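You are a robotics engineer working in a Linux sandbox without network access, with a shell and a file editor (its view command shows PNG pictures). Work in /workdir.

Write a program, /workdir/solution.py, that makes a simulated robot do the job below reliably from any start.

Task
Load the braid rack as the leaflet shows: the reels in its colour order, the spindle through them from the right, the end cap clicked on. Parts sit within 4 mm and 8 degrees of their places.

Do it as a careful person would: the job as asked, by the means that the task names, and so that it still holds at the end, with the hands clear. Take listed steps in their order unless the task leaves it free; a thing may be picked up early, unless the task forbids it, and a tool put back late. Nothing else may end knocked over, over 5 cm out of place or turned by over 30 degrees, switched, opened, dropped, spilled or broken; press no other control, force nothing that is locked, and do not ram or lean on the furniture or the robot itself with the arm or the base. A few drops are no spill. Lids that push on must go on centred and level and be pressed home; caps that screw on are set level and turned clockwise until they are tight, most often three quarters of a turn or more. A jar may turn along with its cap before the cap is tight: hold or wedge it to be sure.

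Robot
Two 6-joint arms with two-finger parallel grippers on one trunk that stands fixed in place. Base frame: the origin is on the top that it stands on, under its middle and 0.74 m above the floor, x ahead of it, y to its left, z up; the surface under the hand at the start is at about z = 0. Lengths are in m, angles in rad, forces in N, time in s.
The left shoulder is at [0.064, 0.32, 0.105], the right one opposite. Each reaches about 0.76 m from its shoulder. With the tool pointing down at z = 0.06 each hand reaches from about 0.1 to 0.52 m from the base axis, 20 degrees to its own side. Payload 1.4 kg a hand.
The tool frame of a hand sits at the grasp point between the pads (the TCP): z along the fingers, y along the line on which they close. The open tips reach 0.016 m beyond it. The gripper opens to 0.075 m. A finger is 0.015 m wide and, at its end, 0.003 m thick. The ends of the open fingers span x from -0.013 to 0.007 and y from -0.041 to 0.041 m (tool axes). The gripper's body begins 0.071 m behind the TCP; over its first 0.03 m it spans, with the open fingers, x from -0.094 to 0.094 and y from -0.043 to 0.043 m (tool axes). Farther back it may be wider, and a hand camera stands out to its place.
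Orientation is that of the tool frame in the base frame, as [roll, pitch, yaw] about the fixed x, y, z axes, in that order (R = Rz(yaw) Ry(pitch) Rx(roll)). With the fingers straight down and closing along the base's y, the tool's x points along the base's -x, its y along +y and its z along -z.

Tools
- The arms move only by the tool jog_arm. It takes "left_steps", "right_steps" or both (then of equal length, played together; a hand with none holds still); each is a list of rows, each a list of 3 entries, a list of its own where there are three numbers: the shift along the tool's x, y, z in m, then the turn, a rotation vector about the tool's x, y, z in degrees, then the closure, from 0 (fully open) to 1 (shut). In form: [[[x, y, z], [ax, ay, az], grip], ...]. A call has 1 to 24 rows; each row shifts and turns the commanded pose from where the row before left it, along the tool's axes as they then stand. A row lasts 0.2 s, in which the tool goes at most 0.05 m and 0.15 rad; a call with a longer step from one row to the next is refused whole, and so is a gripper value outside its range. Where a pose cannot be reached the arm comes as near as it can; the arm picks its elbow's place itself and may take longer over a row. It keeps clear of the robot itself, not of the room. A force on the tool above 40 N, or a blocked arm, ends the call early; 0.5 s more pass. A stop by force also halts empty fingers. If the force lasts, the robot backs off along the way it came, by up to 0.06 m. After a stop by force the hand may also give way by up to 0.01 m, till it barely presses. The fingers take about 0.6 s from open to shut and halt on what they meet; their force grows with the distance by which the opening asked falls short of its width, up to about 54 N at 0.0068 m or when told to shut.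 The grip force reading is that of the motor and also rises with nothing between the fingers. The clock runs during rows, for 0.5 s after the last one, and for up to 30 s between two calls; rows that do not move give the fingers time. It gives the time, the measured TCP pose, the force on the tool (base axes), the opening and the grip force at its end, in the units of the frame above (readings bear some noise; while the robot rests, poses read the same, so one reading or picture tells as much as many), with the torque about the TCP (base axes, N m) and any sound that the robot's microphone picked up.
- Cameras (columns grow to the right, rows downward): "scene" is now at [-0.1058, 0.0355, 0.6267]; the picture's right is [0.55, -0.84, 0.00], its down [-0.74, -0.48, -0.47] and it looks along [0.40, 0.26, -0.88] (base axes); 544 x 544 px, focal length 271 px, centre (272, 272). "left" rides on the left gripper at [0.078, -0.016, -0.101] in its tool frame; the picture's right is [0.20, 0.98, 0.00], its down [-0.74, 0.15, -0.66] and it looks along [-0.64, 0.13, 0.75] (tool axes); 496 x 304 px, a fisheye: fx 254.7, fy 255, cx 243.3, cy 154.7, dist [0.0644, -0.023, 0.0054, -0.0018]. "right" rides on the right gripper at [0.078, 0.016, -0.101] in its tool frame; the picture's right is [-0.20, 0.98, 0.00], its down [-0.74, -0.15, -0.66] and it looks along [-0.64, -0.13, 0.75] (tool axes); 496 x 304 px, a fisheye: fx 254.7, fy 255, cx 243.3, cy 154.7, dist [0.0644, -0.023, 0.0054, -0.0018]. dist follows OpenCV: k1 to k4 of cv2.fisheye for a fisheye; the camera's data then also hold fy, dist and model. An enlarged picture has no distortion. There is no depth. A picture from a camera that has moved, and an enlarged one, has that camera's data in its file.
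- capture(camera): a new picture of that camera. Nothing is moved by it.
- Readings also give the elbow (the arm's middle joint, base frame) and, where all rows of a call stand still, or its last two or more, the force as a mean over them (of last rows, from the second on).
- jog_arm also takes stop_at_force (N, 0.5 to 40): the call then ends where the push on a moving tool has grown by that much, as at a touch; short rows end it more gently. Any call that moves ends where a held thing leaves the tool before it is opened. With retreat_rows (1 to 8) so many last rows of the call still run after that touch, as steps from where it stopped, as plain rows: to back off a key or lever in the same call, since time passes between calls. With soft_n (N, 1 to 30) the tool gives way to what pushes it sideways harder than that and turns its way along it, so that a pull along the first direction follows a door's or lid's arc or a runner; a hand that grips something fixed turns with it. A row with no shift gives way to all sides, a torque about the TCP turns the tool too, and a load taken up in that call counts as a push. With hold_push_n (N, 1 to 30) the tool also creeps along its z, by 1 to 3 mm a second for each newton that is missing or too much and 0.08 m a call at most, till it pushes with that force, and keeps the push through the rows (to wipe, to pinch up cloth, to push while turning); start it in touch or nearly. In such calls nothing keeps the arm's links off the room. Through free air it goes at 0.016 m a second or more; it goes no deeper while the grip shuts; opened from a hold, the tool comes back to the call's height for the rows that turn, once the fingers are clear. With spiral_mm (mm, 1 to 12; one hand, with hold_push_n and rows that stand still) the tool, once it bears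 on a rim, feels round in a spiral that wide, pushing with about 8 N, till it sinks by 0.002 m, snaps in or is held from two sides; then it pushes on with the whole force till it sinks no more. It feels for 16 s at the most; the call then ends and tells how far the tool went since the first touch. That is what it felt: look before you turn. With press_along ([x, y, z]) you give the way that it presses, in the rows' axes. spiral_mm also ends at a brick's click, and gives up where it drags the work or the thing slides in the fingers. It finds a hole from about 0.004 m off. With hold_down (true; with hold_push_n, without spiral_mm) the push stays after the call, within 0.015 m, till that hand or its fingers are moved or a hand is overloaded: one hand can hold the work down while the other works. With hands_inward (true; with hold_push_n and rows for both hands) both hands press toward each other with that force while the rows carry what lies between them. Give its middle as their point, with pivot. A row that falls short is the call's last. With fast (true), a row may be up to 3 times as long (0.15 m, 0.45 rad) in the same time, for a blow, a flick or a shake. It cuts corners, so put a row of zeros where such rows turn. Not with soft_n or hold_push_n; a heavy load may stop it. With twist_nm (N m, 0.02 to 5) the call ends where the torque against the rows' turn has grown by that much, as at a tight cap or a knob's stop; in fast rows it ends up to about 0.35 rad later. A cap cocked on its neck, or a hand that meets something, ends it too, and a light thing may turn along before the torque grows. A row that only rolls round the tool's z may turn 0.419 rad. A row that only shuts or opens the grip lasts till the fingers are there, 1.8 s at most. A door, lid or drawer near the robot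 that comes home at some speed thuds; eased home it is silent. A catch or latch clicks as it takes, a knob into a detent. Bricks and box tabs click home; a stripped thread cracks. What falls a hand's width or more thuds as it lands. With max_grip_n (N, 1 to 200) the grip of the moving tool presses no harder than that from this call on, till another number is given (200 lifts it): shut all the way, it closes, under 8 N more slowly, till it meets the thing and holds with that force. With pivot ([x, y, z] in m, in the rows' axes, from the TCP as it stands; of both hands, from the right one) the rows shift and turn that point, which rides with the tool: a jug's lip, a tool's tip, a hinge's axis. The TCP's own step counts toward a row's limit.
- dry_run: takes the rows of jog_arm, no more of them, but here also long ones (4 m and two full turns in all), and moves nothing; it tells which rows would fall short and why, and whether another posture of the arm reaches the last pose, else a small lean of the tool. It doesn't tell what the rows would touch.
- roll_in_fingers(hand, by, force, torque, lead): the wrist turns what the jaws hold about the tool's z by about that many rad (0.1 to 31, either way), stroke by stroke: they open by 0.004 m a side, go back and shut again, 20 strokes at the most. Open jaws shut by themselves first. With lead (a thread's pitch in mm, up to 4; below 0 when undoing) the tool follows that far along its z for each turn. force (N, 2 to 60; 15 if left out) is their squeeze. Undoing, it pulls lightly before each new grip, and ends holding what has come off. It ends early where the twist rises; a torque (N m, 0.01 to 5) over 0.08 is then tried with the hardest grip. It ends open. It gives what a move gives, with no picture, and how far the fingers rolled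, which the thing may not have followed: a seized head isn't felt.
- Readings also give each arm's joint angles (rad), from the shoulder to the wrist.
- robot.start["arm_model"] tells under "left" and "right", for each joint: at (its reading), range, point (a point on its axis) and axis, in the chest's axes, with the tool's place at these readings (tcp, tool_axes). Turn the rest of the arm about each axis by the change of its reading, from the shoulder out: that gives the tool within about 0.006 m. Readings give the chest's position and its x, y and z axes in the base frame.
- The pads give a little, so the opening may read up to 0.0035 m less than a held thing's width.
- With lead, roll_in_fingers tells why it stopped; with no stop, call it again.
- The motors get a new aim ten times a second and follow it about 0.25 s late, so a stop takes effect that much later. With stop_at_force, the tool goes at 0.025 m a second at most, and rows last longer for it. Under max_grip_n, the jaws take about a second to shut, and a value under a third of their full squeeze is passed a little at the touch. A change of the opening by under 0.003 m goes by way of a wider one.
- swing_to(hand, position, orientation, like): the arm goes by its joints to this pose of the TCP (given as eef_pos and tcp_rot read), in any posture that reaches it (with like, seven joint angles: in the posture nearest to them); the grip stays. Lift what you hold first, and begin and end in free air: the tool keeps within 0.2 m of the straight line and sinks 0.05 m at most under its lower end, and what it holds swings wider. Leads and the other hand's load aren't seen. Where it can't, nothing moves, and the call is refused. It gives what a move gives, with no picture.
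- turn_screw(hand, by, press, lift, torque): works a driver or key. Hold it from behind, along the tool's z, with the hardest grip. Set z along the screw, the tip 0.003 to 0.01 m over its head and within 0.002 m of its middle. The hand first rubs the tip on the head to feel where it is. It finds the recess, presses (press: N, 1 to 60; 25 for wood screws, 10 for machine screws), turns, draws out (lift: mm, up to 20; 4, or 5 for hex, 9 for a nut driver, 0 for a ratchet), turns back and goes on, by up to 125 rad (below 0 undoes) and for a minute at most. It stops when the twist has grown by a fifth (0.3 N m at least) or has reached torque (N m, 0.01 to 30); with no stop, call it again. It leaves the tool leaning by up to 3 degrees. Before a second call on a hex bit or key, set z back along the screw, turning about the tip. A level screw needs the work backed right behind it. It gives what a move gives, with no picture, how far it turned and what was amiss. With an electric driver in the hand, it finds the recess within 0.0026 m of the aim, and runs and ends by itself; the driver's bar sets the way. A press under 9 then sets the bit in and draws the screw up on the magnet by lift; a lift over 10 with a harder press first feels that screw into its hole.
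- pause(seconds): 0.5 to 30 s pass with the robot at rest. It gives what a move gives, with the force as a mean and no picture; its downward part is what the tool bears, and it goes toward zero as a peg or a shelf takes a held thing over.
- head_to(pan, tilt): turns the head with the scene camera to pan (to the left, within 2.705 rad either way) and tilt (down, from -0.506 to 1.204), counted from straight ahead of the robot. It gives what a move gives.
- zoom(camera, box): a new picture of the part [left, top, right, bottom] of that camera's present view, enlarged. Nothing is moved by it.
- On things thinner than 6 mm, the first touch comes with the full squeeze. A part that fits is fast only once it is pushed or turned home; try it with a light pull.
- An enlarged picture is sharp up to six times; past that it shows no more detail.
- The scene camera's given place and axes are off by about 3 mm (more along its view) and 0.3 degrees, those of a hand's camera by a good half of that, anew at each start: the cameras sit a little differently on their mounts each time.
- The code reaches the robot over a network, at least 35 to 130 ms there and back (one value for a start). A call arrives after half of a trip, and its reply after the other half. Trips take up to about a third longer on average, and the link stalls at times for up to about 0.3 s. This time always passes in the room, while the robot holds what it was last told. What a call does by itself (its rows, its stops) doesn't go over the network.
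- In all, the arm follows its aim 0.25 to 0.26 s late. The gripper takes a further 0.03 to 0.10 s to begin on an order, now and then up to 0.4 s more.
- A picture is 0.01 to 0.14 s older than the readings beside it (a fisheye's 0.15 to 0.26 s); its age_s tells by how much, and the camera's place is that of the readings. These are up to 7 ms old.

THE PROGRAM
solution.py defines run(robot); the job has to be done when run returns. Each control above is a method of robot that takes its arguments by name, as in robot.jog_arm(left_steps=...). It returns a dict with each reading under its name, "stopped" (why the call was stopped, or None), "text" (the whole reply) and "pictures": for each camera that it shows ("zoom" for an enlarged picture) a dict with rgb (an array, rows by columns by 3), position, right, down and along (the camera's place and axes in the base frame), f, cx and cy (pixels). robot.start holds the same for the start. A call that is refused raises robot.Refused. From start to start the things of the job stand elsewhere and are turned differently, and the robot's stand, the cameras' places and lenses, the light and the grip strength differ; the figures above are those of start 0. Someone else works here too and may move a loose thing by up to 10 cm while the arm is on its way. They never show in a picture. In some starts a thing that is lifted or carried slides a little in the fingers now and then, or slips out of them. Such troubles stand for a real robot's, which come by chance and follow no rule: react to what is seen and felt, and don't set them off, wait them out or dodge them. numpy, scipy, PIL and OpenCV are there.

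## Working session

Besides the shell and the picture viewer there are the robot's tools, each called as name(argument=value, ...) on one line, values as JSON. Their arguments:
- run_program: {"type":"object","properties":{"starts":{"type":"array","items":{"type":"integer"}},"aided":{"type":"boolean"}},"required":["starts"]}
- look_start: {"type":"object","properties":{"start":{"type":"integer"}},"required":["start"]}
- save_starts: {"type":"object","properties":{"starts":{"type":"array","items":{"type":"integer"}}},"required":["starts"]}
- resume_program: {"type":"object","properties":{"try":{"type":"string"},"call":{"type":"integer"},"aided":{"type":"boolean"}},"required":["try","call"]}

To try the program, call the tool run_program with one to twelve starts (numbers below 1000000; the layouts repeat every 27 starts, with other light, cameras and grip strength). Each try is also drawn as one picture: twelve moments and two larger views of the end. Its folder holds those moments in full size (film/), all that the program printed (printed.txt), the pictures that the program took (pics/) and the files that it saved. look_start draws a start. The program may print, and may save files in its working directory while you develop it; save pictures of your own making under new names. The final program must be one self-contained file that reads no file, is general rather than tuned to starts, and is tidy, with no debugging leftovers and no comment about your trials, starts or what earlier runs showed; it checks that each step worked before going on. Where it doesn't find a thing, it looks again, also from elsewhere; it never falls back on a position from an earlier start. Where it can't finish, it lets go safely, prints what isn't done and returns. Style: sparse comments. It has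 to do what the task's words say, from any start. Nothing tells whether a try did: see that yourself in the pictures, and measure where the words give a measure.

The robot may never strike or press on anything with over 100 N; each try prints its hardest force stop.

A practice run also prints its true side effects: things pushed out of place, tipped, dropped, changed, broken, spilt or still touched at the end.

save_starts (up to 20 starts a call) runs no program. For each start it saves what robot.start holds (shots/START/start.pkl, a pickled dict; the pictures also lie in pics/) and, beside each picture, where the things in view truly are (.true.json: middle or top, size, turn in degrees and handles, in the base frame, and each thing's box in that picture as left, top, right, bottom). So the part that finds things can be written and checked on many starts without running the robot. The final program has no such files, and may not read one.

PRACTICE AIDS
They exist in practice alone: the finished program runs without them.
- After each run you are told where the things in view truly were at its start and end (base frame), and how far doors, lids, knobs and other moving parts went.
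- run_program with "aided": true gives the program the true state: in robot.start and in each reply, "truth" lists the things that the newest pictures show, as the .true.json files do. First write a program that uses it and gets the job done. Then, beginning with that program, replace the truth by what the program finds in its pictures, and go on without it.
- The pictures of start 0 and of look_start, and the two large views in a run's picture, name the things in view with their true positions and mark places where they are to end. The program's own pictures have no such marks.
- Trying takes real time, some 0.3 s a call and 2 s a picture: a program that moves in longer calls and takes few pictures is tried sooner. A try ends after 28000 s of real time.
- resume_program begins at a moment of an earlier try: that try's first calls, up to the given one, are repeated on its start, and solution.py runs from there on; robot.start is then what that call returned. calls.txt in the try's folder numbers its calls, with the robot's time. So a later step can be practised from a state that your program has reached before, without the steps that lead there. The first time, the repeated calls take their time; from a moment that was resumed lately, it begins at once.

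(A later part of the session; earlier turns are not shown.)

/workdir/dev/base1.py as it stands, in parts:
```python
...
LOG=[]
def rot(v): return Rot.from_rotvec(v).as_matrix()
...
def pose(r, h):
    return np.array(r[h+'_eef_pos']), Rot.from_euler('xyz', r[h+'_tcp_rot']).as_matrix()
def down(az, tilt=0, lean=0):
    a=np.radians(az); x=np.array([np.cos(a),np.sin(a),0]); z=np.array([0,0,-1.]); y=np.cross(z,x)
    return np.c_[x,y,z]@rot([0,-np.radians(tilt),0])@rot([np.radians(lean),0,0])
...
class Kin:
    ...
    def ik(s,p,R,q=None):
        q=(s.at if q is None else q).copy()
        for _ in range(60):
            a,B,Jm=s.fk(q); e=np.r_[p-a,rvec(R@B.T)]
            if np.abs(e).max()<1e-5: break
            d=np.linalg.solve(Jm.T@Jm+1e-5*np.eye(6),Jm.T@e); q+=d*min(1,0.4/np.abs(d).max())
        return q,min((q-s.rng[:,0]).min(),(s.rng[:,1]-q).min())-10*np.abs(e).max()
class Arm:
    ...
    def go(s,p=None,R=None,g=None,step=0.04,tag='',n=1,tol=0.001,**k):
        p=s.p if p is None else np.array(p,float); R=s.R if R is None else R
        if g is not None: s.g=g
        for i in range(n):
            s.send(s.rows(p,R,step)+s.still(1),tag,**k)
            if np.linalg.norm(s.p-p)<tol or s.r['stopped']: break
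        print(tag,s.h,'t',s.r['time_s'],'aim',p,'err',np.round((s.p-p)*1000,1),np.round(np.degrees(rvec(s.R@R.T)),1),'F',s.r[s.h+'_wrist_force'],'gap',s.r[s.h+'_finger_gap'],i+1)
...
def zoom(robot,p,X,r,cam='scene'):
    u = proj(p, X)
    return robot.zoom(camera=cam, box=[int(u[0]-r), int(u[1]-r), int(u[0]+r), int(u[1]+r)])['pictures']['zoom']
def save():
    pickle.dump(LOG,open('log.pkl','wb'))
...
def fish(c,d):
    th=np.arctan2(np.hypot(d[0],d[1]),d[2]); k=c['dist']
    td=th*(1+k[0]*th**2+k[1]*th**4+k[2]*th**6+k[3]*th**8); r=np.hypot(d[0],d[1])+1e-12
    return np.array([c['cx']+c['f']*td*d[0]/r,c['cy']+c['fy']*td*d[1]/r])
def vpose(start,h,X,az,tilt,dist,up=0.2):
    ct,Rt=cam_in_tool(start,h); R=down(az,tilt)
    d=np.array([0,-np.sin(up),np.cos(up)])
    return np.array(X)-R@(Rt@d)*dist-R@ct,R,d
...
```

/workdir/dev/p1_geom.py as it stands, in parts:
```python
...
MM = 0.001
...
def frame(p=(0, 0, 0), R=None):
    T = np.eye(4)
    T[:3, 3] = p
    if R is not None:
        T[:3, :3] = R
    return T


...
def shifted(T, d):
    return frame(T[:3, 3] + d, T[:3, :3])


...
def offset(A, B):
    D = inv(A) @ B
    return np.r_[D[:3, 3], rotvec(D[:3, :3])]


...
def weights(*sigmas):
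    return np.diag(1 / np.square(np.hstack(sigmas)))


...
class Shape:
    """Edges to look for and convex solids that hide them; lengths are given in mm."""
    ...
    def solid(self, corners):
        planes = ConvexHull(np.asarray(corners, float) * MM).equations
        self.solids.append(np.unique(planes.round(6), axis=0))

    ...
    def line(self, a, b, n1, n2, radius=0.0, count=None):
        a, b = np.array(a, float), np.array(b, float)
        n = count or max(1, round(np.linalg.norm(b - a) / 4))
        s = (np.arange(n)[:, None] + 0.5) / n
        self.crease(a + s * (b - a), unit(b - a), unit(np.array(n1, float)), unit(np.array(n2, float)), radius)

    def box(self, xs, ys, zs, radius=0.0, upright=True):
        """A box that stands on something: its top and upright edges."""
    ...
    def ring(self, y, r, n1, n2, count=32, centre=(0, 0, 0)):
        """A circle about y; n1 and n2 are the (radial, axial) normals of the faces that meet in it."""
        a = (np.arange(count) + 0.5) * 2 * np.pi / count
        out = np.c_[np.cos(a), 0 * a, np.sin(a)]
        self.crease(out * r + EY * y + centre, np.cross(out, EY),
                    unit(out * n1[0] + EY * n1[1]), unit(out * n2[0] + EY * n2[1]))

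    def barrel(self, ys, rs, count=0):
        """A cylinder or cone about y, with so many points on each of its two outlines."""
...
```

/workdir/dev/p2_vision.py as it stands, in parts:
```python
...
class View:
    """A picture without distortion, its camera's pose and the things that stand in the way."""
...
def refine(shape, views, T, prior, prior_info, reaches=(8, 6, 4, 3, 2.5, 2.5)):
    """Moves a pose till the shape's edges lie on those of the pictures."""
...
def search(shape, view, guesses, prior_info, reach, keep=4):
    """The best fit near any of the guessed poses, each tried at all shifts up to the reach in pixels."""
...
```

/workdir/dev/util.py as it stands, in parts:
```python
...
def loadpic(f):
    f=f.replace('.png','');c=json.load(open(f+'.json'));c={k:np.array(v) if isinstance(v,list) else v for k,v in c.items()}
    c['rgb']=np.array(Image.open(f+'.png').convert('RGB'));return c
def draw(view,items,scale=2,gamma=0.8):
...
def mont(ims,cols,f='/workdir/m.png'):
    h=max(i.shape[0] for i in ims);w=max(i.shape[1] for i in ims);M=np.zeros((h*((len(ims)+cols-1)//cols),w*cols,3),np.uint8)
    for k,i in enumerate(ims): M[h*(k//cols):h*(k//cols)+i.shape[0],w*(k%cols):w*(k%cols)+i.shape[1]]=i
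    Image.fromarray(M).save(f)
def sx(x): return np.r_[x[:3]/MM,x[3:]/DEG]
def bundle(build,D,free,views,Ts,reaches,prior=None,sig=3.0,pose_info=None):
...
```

View /workdir/m.png

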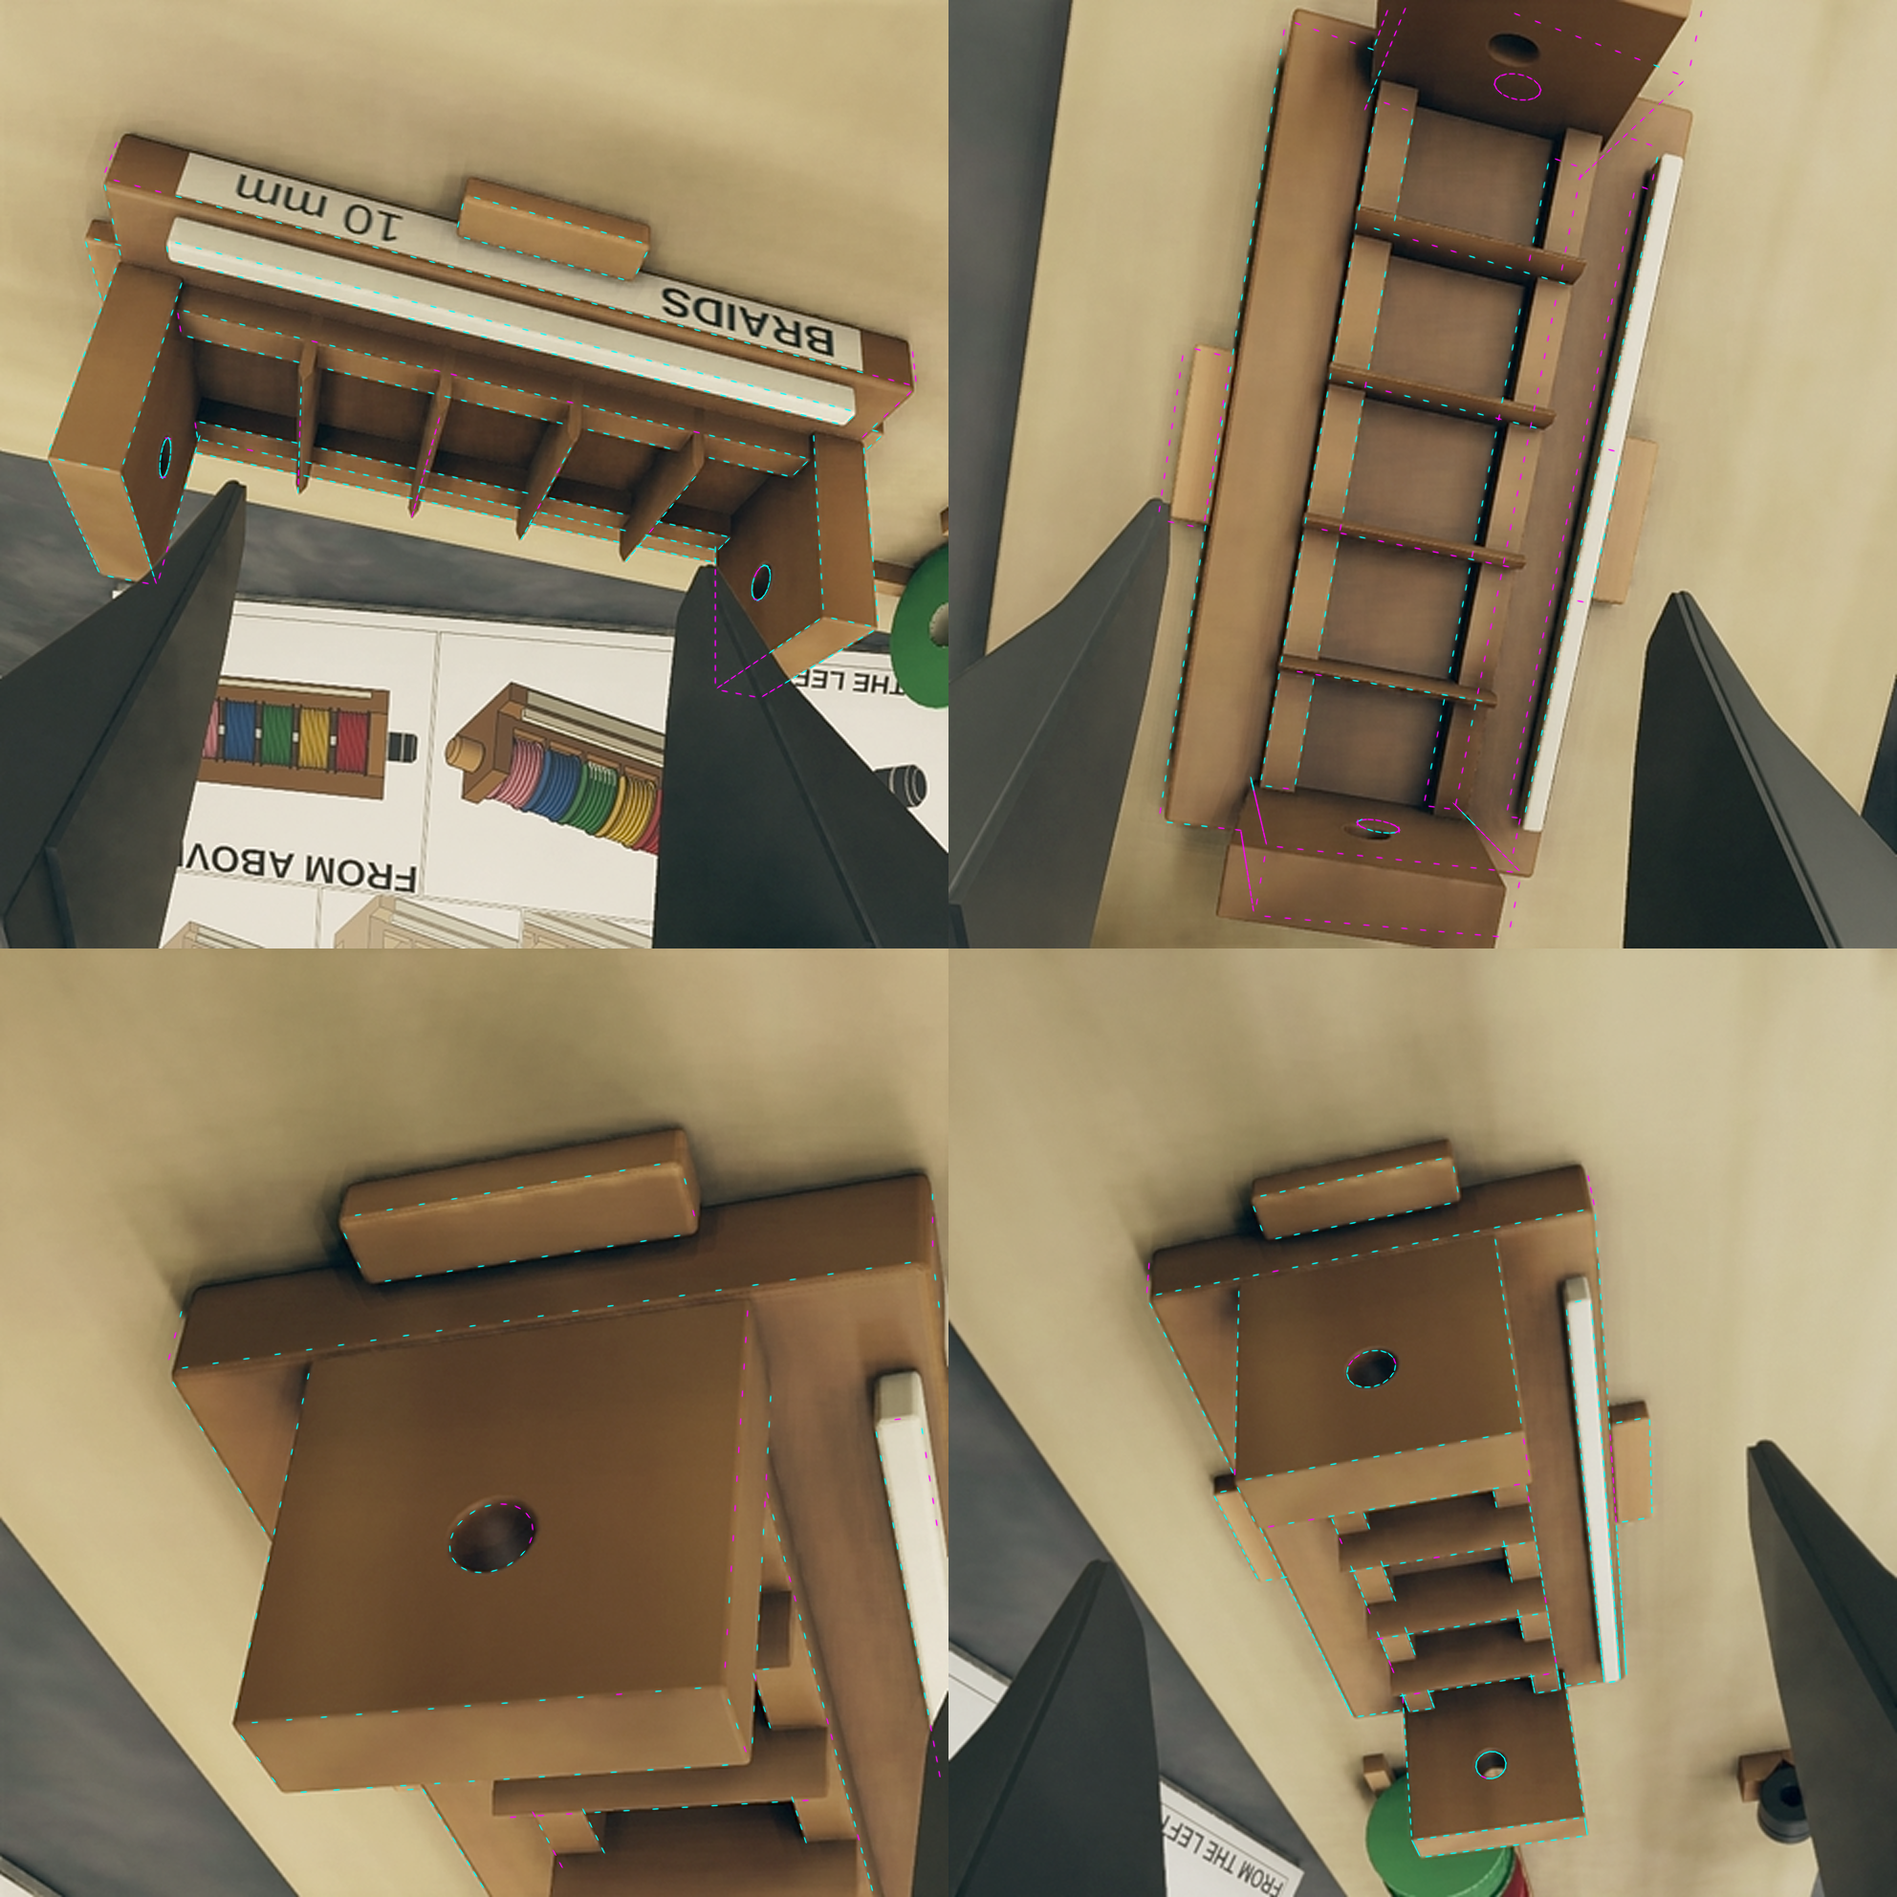

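```bash
cd /workdir; cat > dev/geo_parts.py <<'E'
exec(open('/workdir/dev/util.py').read())
fs=sorted(glob.glob('/workdir/runs/006_start0/pics/*zoom.png'))
V=[View(loadpic(f)) for f in fs]
def reel(d):
    s=Shape();R,h,t=d['R'],d['h'],d['t']
    for k in(-1,1):
        s.ring(k*h,R,(1,0),(0,k),48);s.ring(k*(h-t),R,(1,0),(0,-k),48);s.ring(k*h,d['b'],(0,k),(0,k),16)
        s.barrel((k*h,k*(h-t)),(R,R))
    s.barrel((-h+t,h-t),(d['r'],d['r']),6)
    return s
def cap(d):
    s=Shape();R=d['R']
    s.barrel((-12+d['c'],12-d['e']),(R,R),10);s.barrel((-12,-12+d['c']),(R-d['c'],R));s.barrel((12-d['e'],d['L']),(R,R-d['f']),2)
    s.ring(-12+d['c'],R,(1,0),(1,-1),32);s.ring(-12,R-d['c'],(0,-1),(1,-1),32);s.ring(-12,d['b'],(0,-1),(0,-1),12)
    s.ring(12-d['e'],R,(1,0),(1,1),32);s.ring(d['L'],R-d['f'],(0,1),(1,1),32);s.ring(d['g'],R,(1,0),(1,0),32)
    return s
def spindle(d):
    s=Shape();R=d['R'];k0=d['k0'];k1=d['k1'];e=d['e'];r=d['r']
    s.barrel((k0+e,k1-d['c']),(R,R),8);s.barrel((k0,k0+e),(R-d['f'],R),2);s.barrel((k1-d['c'],k1),(R,R-d['c']))
    s.ring(k0+e,R,(1,0),(1,-1),32);s.ring(k0,R-d['f'],(0,-1),(1,-1),24);s.ring(k1-d['c'],R,(1,0),(1,1),32);s.ring(k1,R-d['c'],(0,1),(1,1),32)
    s.barrel((k1,109-d['t']),(r,r),50);s.barrel((109-d['t'],109),(r,d['tr']),3);s.ring(109,d['tr'],(0,1),(1,.4),10)
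    return s
ims=[]
for name,build,D,free,idx,T0 in [
 ('reel',reel,dict(R=26.5,h=13,t=1.5,b=7,r=24),['h','t','b','r'],[1,2,15],frame((.289,.42,.041))),
 ('cap',cap,dict(R=12,c=1.5,e=3,f=3,b=5,g=3,L=12),['c','e','f','b','g','L'],[3,4,5],frame((.154,.45,.033))),
 ('spindle',spindle,dict(R=12,k0=-109,k1=-84,e=3,f=4,c=1,r=4,t=4,tr=2.5),['R','k1','e','f','c','r','t','tr'],[16,17,18,19,20],frame((.154,.025,.037),rot(EZ*7*DEG)))]:
    vs=[V[i] for i in idx];S=build(D);Tl=[]
    W=weights([.01]*3,[2*DEG]*3)
    for v in vs:
        far=T0[:3,3]-v.pose[:3,3]
        gs=[shifted(frame(T0[:3,3],rot(v.pose[:3,2]*a*DEG)@T0[:3,:3]),far*b) for a in(-3,0,3) for b in(-.04,0,.04)]
        Tl.append(search(S,v,gs,W,(0.1 if name!='spindle' else .04)*v.f).pose)
    for rep in range(2):
        D,Tl=bundle(build,D,free,vs,Tl,(12,10,8,8,6,6,4,4,3,3,2.5),pose_info=[1e4]*3+[3000]*3)
    S=build(D)
    for v,T in zip(vs,Tl):
        f=refine(S,[v],T,T,W);print(name,sx(offset(T0,f.pose)),round(f.share,2),f.points);ims.append(draw(v,[(S,T)],1))
mont(ims,4)
E
python3 dev/geo_parts.py
```

```text
h=12.89(0.02) t=1.47(0.02) b=7.04(0.06) r=24.92(0.03)
h=12.89(0.02) t=1.47(0.02) b=7.04(0.06) r=24.93(0.03)
reel [-0.23 -8.73  1.9  -1.22 -0.   -1.42] 0.87 146
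reel [  1.22 -10.26   5.66  -1.76   1.32  -1.36] 0.89 145
reel [-0.03 -4.48 -0.94 -0.49  0.85 -1.24] 0.87 146
c=0.90(0.02) e=2.85(0.05) f=2.92(0.12) b=5.18(0.03) g=1.61(0.04) L=11.90(0.07)
c=0.90(0.02) e=2.85(0.05) f=2.94(0.12) b=5.18(0.03) g=0.97(0.04) L=11.90(0.07)
cap [  3.83 -11.31   1.34  -1.9    0.01  -1.57] 0.75 124
cap [ 0.82 -8.08 -3.32 -1.86  2.73 -1.49] 0.63 124
cap [ 3.08 -9.76 -0.11 -2.25 -0.   -1.7 ] 0.72 94
R=12.44(0.17) k1=-84.95(0.31) e=2.43(0.09) f=3.64(0.10) c=0.03(0.11) r=3.79(0.06) t=3.90(2.51) tr=1.00(2.17)
R=12.53(0.17) k1=-84.49(0.32) e=2.48(0.10) f=3.25(0.11) c=0.02(0.11) r=3.59(0.06) t=3.88(2.65) tr=-0.03(2.39)
spindle [ 2.58 -3.52 -7.8  -0.18  2.25 -2.25] 0.22 167
spindle [-6.24 -6.09 -5.08  0.42  1.4  -3.57] 0.35 196
spindle [ -4.56  -2.68 -17.96  -5.29   2.01  -4.94] 0.3 111
spindle [-12.02  -0.93 -12.91  -0.54   1.47  -1.59] 0.3 113
spindle [-0.52 -8.    9.78  0.79 -0.   -1.42] 0.19 37
```

View /workdir/m.png

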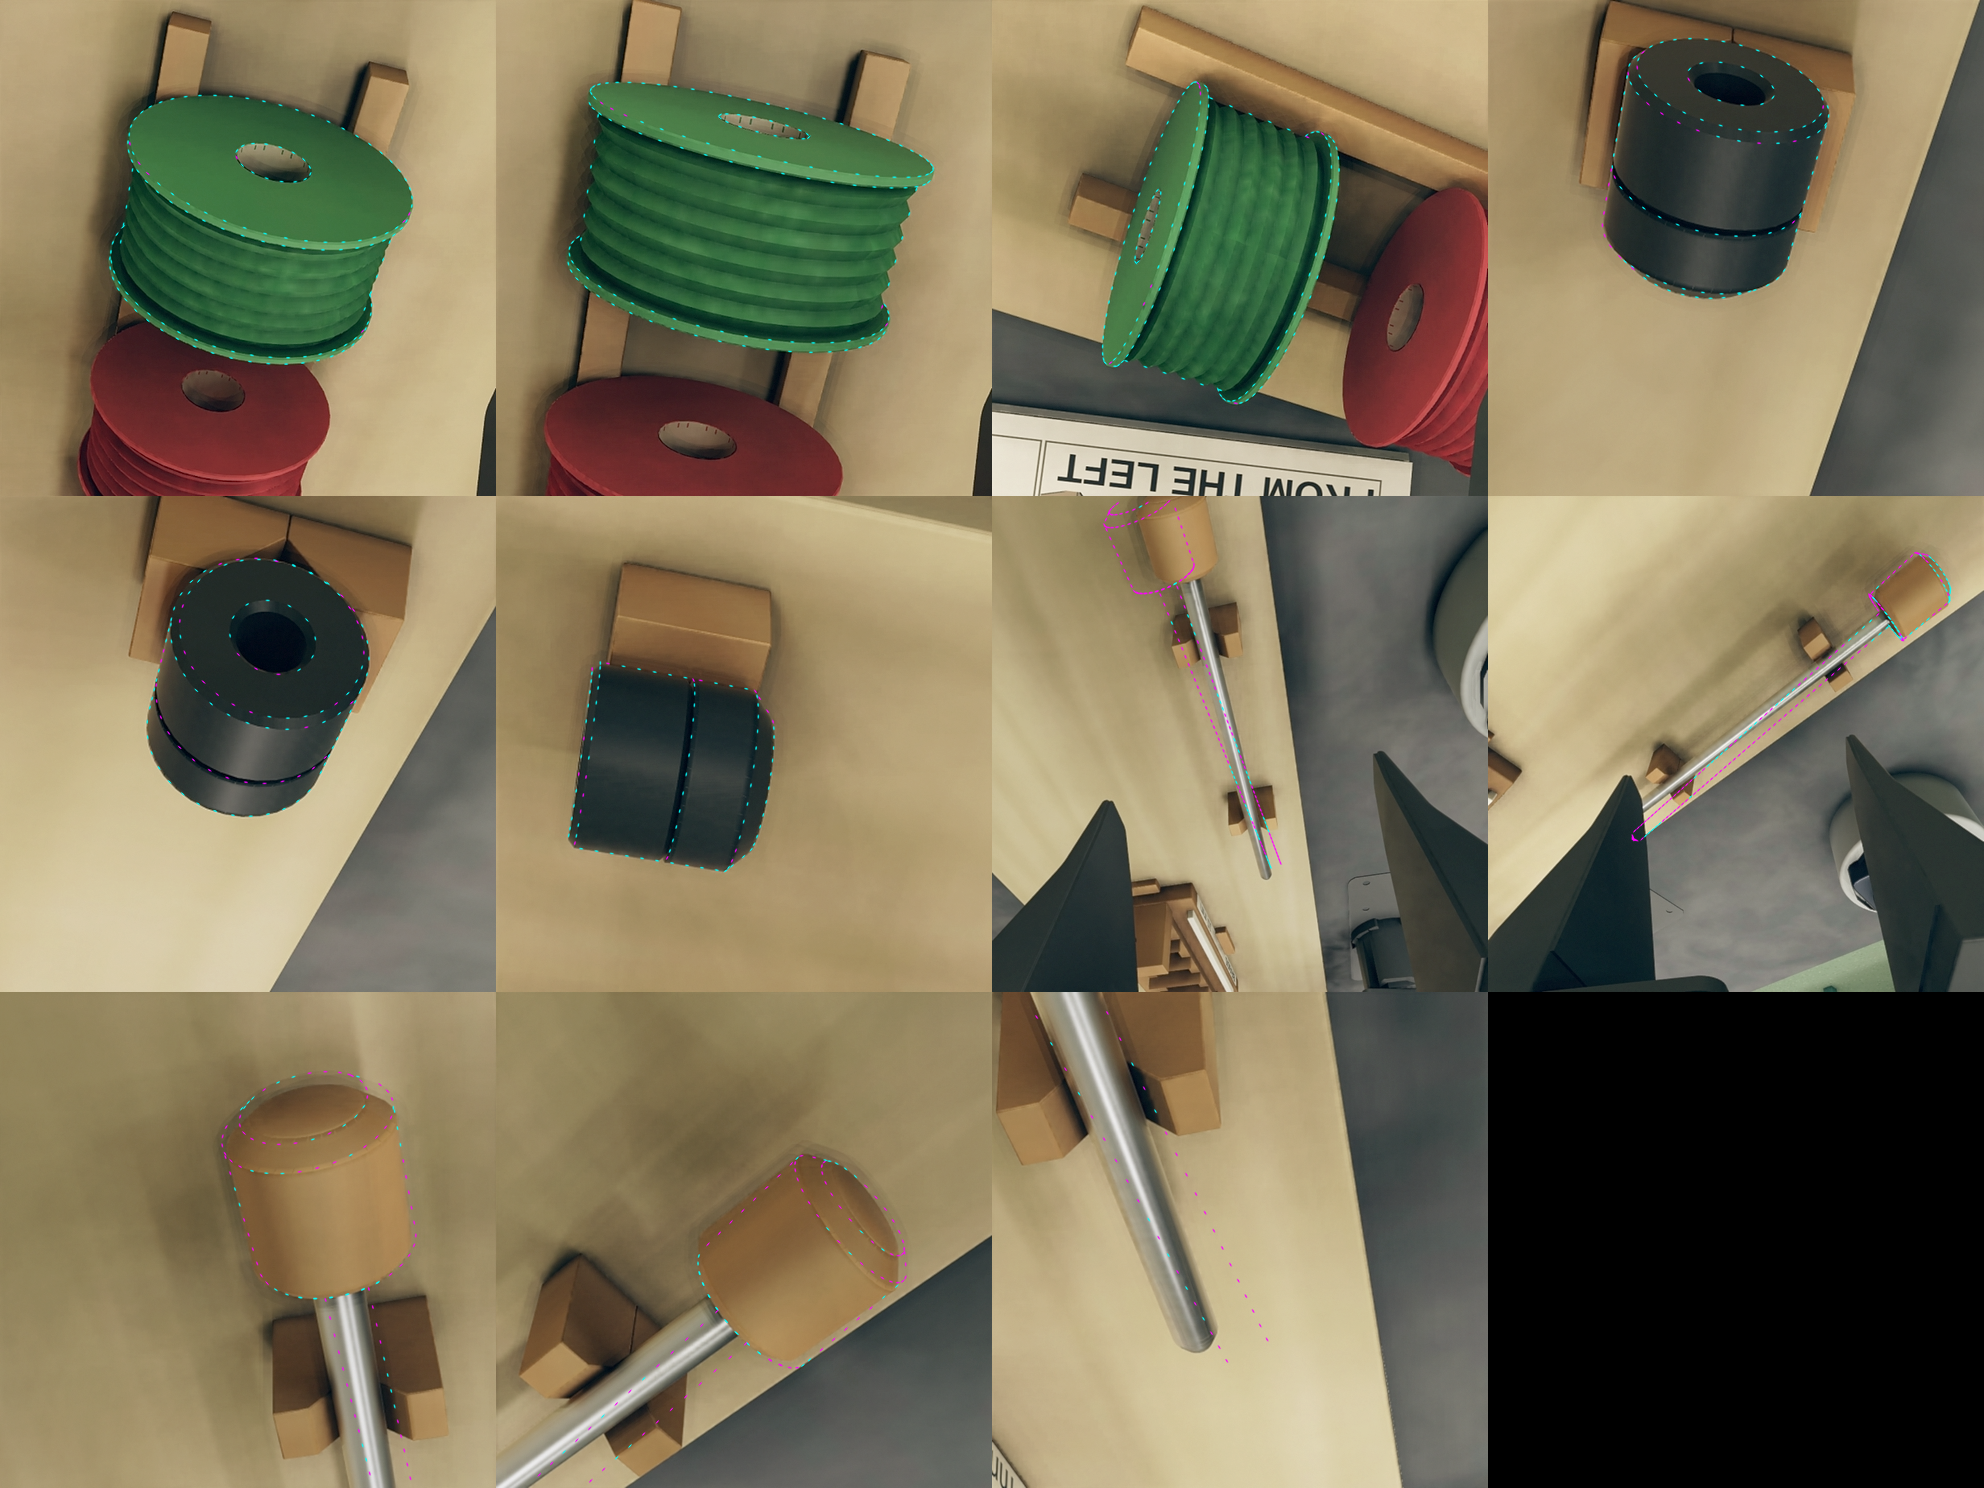

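```bash
cd /workdir; sed -i 's/frame((.154,.025,.037),rot(EZ\*7\*DEG))/frame((.154,.025,.037))/; s/^for name,build,D,free,idx,T0 in \[/for name,build,D,free,idx,T0 in [/; s/)))\]:$/)))][2:]:/; s/\.04)\*v\.f/.06)*v.f/' dev/geo_parts.py; sed -i "s/\['R','k1','e','f','c','r','t','tr'\]/['k1','e','f','c','r','t','tr']/; s/draw(v,\[(S,T)\],1)/draw(v,[(S,T)],1.3)/; s/mont(ims,4)/mont(ims,3)/" dev/geo_parts.py; python3 dev/geo_parts.py
```

```text
k1=-85.79(0.09) e=2.98(0.05) f=4.01(0.06) c=0.05(0.09) r=3.66(0.03) t=4.30(0.88) tr=1.31(0.53)
k1=-85.79(0.09) e=2.98(0.05) f=4.01(0.06) c=0.05(0.09) r=3.66(0.03) t=4.15(0.84) tr=1.41(0.51)
spindle [-0.08 -5.96  1.53 -1.    0.01 -0.76] 0.66 162
spindle [ 4.34 -4.91 -0.23 -2.83  0.03 -0.02] 0.52 197
spindle [ 1.19 -3.61 -6.29 -1.09  0.   -1.03] 0.49 108
spindle [ 3.36 -4.5  -2.64 -0.32  0.   -0.39] 0.53 113
spindle [ 1.95  9.62 -9.77  0.07 -2.59 -0.56] 0.62 48
```

View /workdir/m.png

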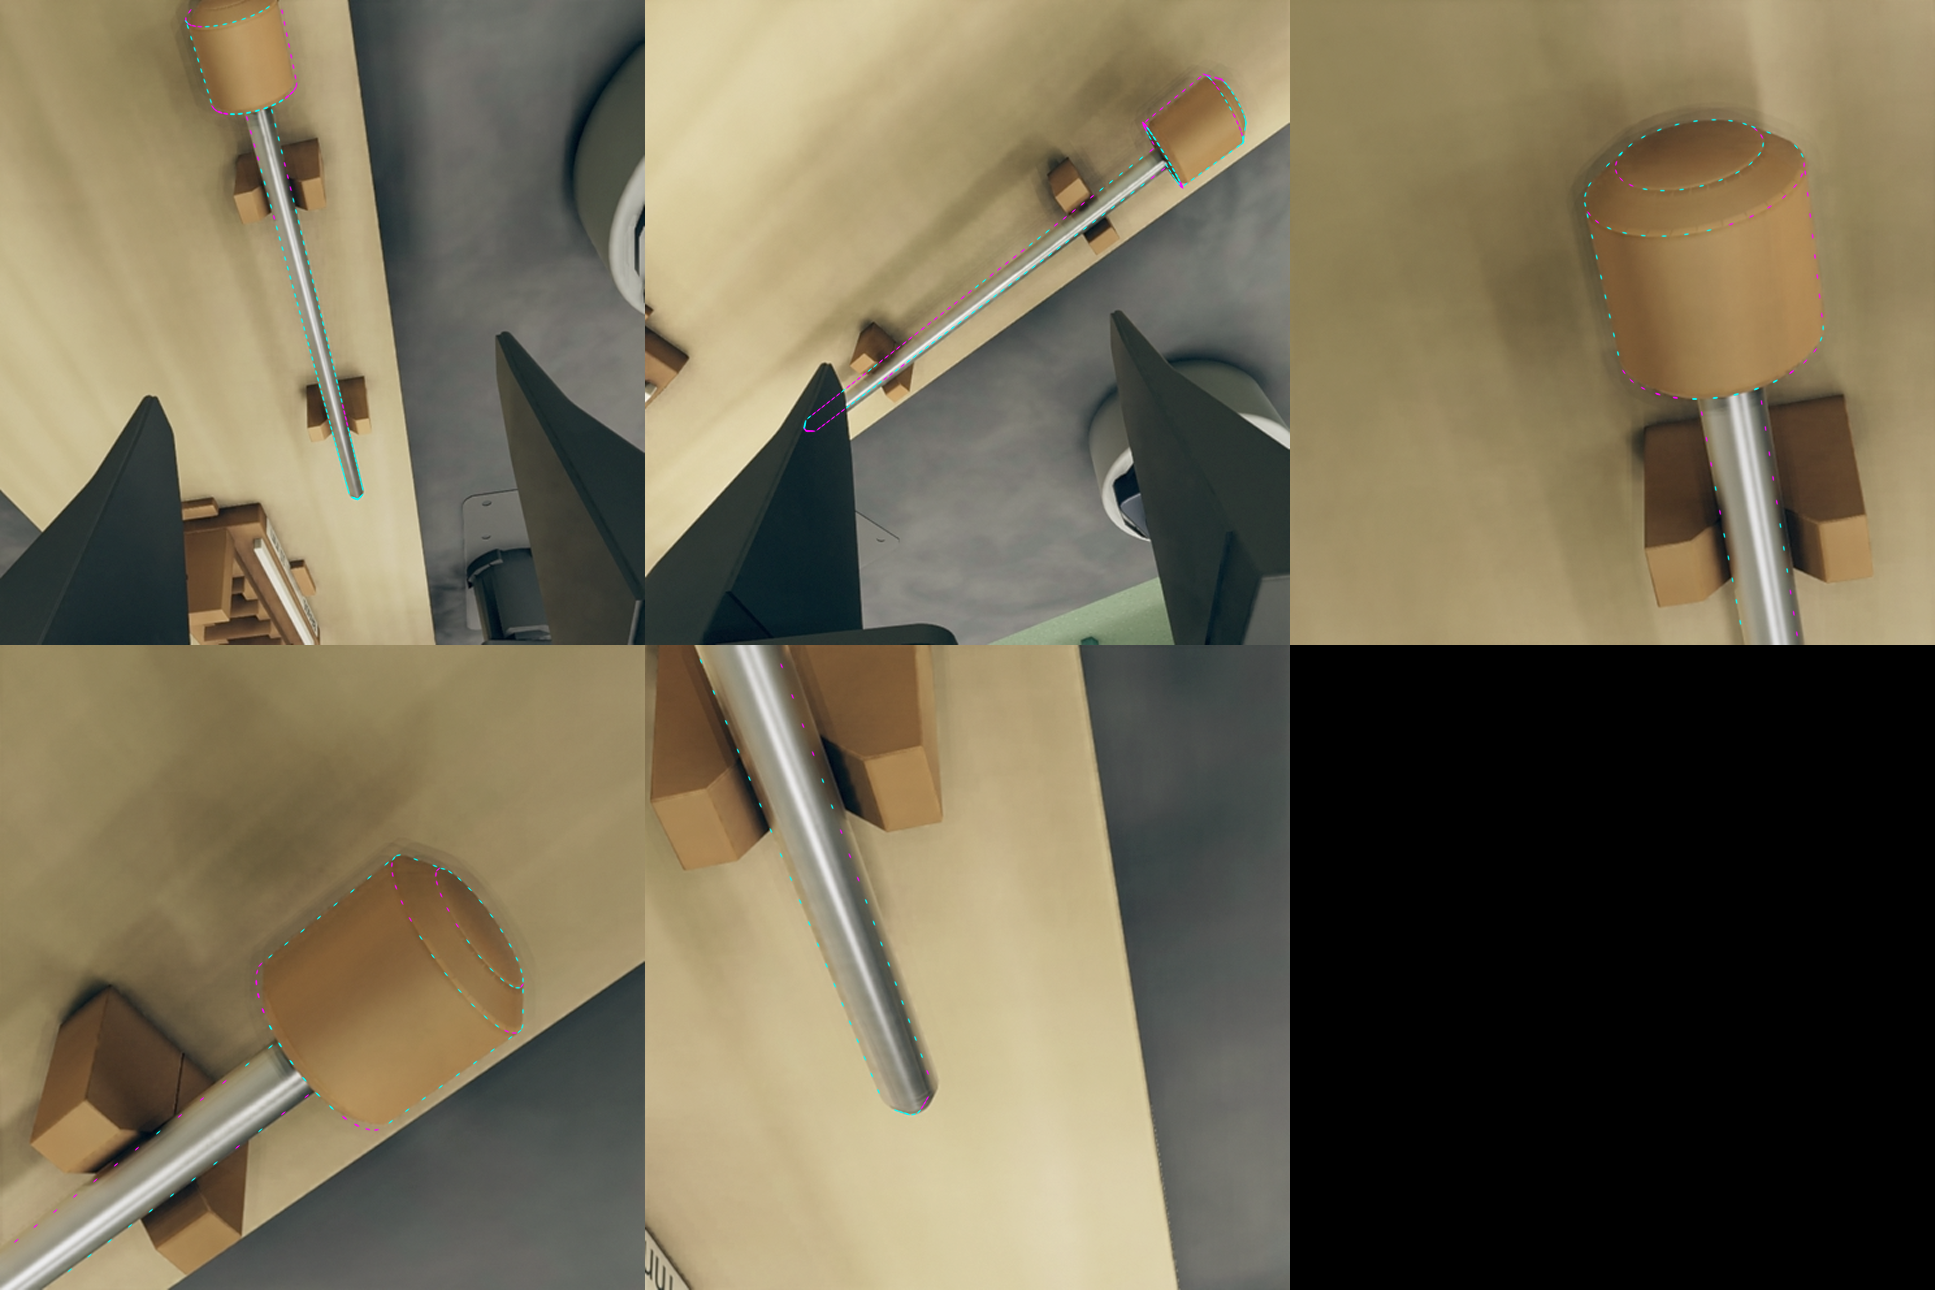

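```bash
cd /workdir; cat >> dev/p1_geom.py <<'E'


# Parts have their axis along y; the rack's origin is under its middle, the others' at their middles.
RACK_HALF, RACK_INSIDE, POCKET_PITCH = 90 * MM, 76 * MM, 31 * MM
HOLE_HEIGHT, SEAT_HEIGHT = 46.6 * MM, 45.2 * MM
REEL_RADIUS, REEL_HALF = 26.5 * MM, 13 * MM
SPINDLE_HALF, KNOB_LENGTH, CAP_HALF = 109 * MM, 24 * MM, 12 * MM


def rack_shape():
    s = Shape()
    s.box((-45.3, 45.3), (-90, 90), (0, 15), 0.8)
    s.box((-42.6, -37.5), (-76, 76), (15, 24), 0.5, upright=False)
    for k in (-1, 1):
        s.box((-26, 26), (k * 76, k * 90), (15, 68), 0.8)
        for y, n in ((90, k), (76, -k)):
            s.ring(k * y, 4.5, (0, n), (0, n), 16, (0, 0, HOLE_HEIGHT / MM))
        s.box((k * 16, k * 24), (-76, 76), (15, 24), upright=False)
        s.box((k * 45.8, k * 56.1), (-20, 20), (0, 6.7), 0.8, upright=False)
        s.box((-20, 20), (k * 90.6, k * 101.1), (0, 6.7), 0.8, upright=False)
    for y in np.arange(-1.5, 2) * POCKET_PITCH / MM:
        s.solid([(x, y + d, z) for x in (-24, 24) for d, z in ((-1.5, 15), (1.5, 15), (-1.5, 31), (1.5, 31), (0, 35))])
        s.line((-24, y, 35.1), (24, y, 35.1), (0, 1, 1), (0, -1, 1))
    return s


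def reel_shape():
    s = Shape()
    for k in (-1, 1):
        s.ring(k * 12.9, 26.5, (1, 0), (0, k), 48)
        s.ring(k * 11.45, 26.5, (1, 0), (0, -k), 48)
        s.ring(k * 12.9, 7, (0, k), (0, k), 16)
        s.barrel((k * 11.45, k * 12.9), (26.5, 26.5))
    s.barrel((-11.45, 11.45), (24.9, 24.9), 6)
    return s


def cap_shape():
    s = Shape()
    s.barrel((-12, -11), (11, 12))
    s.barrel((-11, 9), (12, 12), 10)
    s.barrel((9, 12), (12, 9), 2)
    s.ring(-12, 5.2, (0, -1), (0, -1), 12)
    s.ring(-12, 11, (0, -1), (1, -1))
    s.ring(-11, 12, (1, 0), (1, -1))
    s.ring(9, 12, (1, 0), (1, 1))
    s.ring(12, 9, (0, 1), (1, 1))
    return s


def spindle_shape():
    s = Shape()
    s.barrel((-109, -106), (8, 12), 2)
    s.barrel((-106, -86), (12, 12), 8)
    s.barrel((-86, -85), (12, 11))
    s.barrel((-85, 105), (3.85, 3.85), 50)
    s.barrel((105, 109), (3.85, 1.8), 3)
    s.ring(-109, 8, (0, -1), (3, -4), 16)
    s.ring(-106, 12, (1, 0), (3, -4), 24)
    s.ring(-86, 12, (1, 0), (1, 1), 24)
    s.ring(-85, 11, (0, 1), (1, 1), 24)
    s.ring(109, 1.8, (0, 1), (2, 1), 8)
    return s


RACK, REEL, CAP, SPINDLE = rack_shape(), reel_shape(), cap_shape(), spindle_shape()
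E
cat > dev/e4.py <<'E'
def run(robot):
    L=Arm(robot,'left'); R=Arm(robot,'right')
    rng=np.random.default_rng(1)
    for A in (L,R):
        n=0
        if A is R: L.go([0.25,0.45,0.13],down(240))
        while n<14:
            X=np.array(rack)+[0,rng.uniform(-.03,.03)-0.04*(A is R),0]
            az=rng.uniform(200,275) if A is L else rng.uniform(235,300); tilt=rng.uniform(-10,30); dist=rng.uniform(0.2,0.32)
            p,Q,d=vpose(robot.start,A.h,X,az,tilt,dist)
            if A.kin.ik(p+[0,0,0.015],Q,A.q)[1]<0.1 or p[2]<0.115: continue
            n+=1
            A.go(p,Q)
            u=fish(robot.start['pictures'][A.h],d); h=100
            for k in range(3 if n%4==0 else 1):
                if k: A.go(A.p+rng.normal(size=3)*0.004,A.R@rot(rng.normal(size=3)*0.02))
                robot.zoom(camera=A.h,box=[int(u[0]-h),max(0,int(u[1]-h)),int(u[0]+h),int(u[1]+h)])
                LOG.append(dict(h=A.h,tag='pic',q=A.q.copy(),p=A.p.copy(),R=A.R.copy()))
    save()
E
cat dev/base1.py dev/e4.py > solution.py
```

```text
(no output)
```

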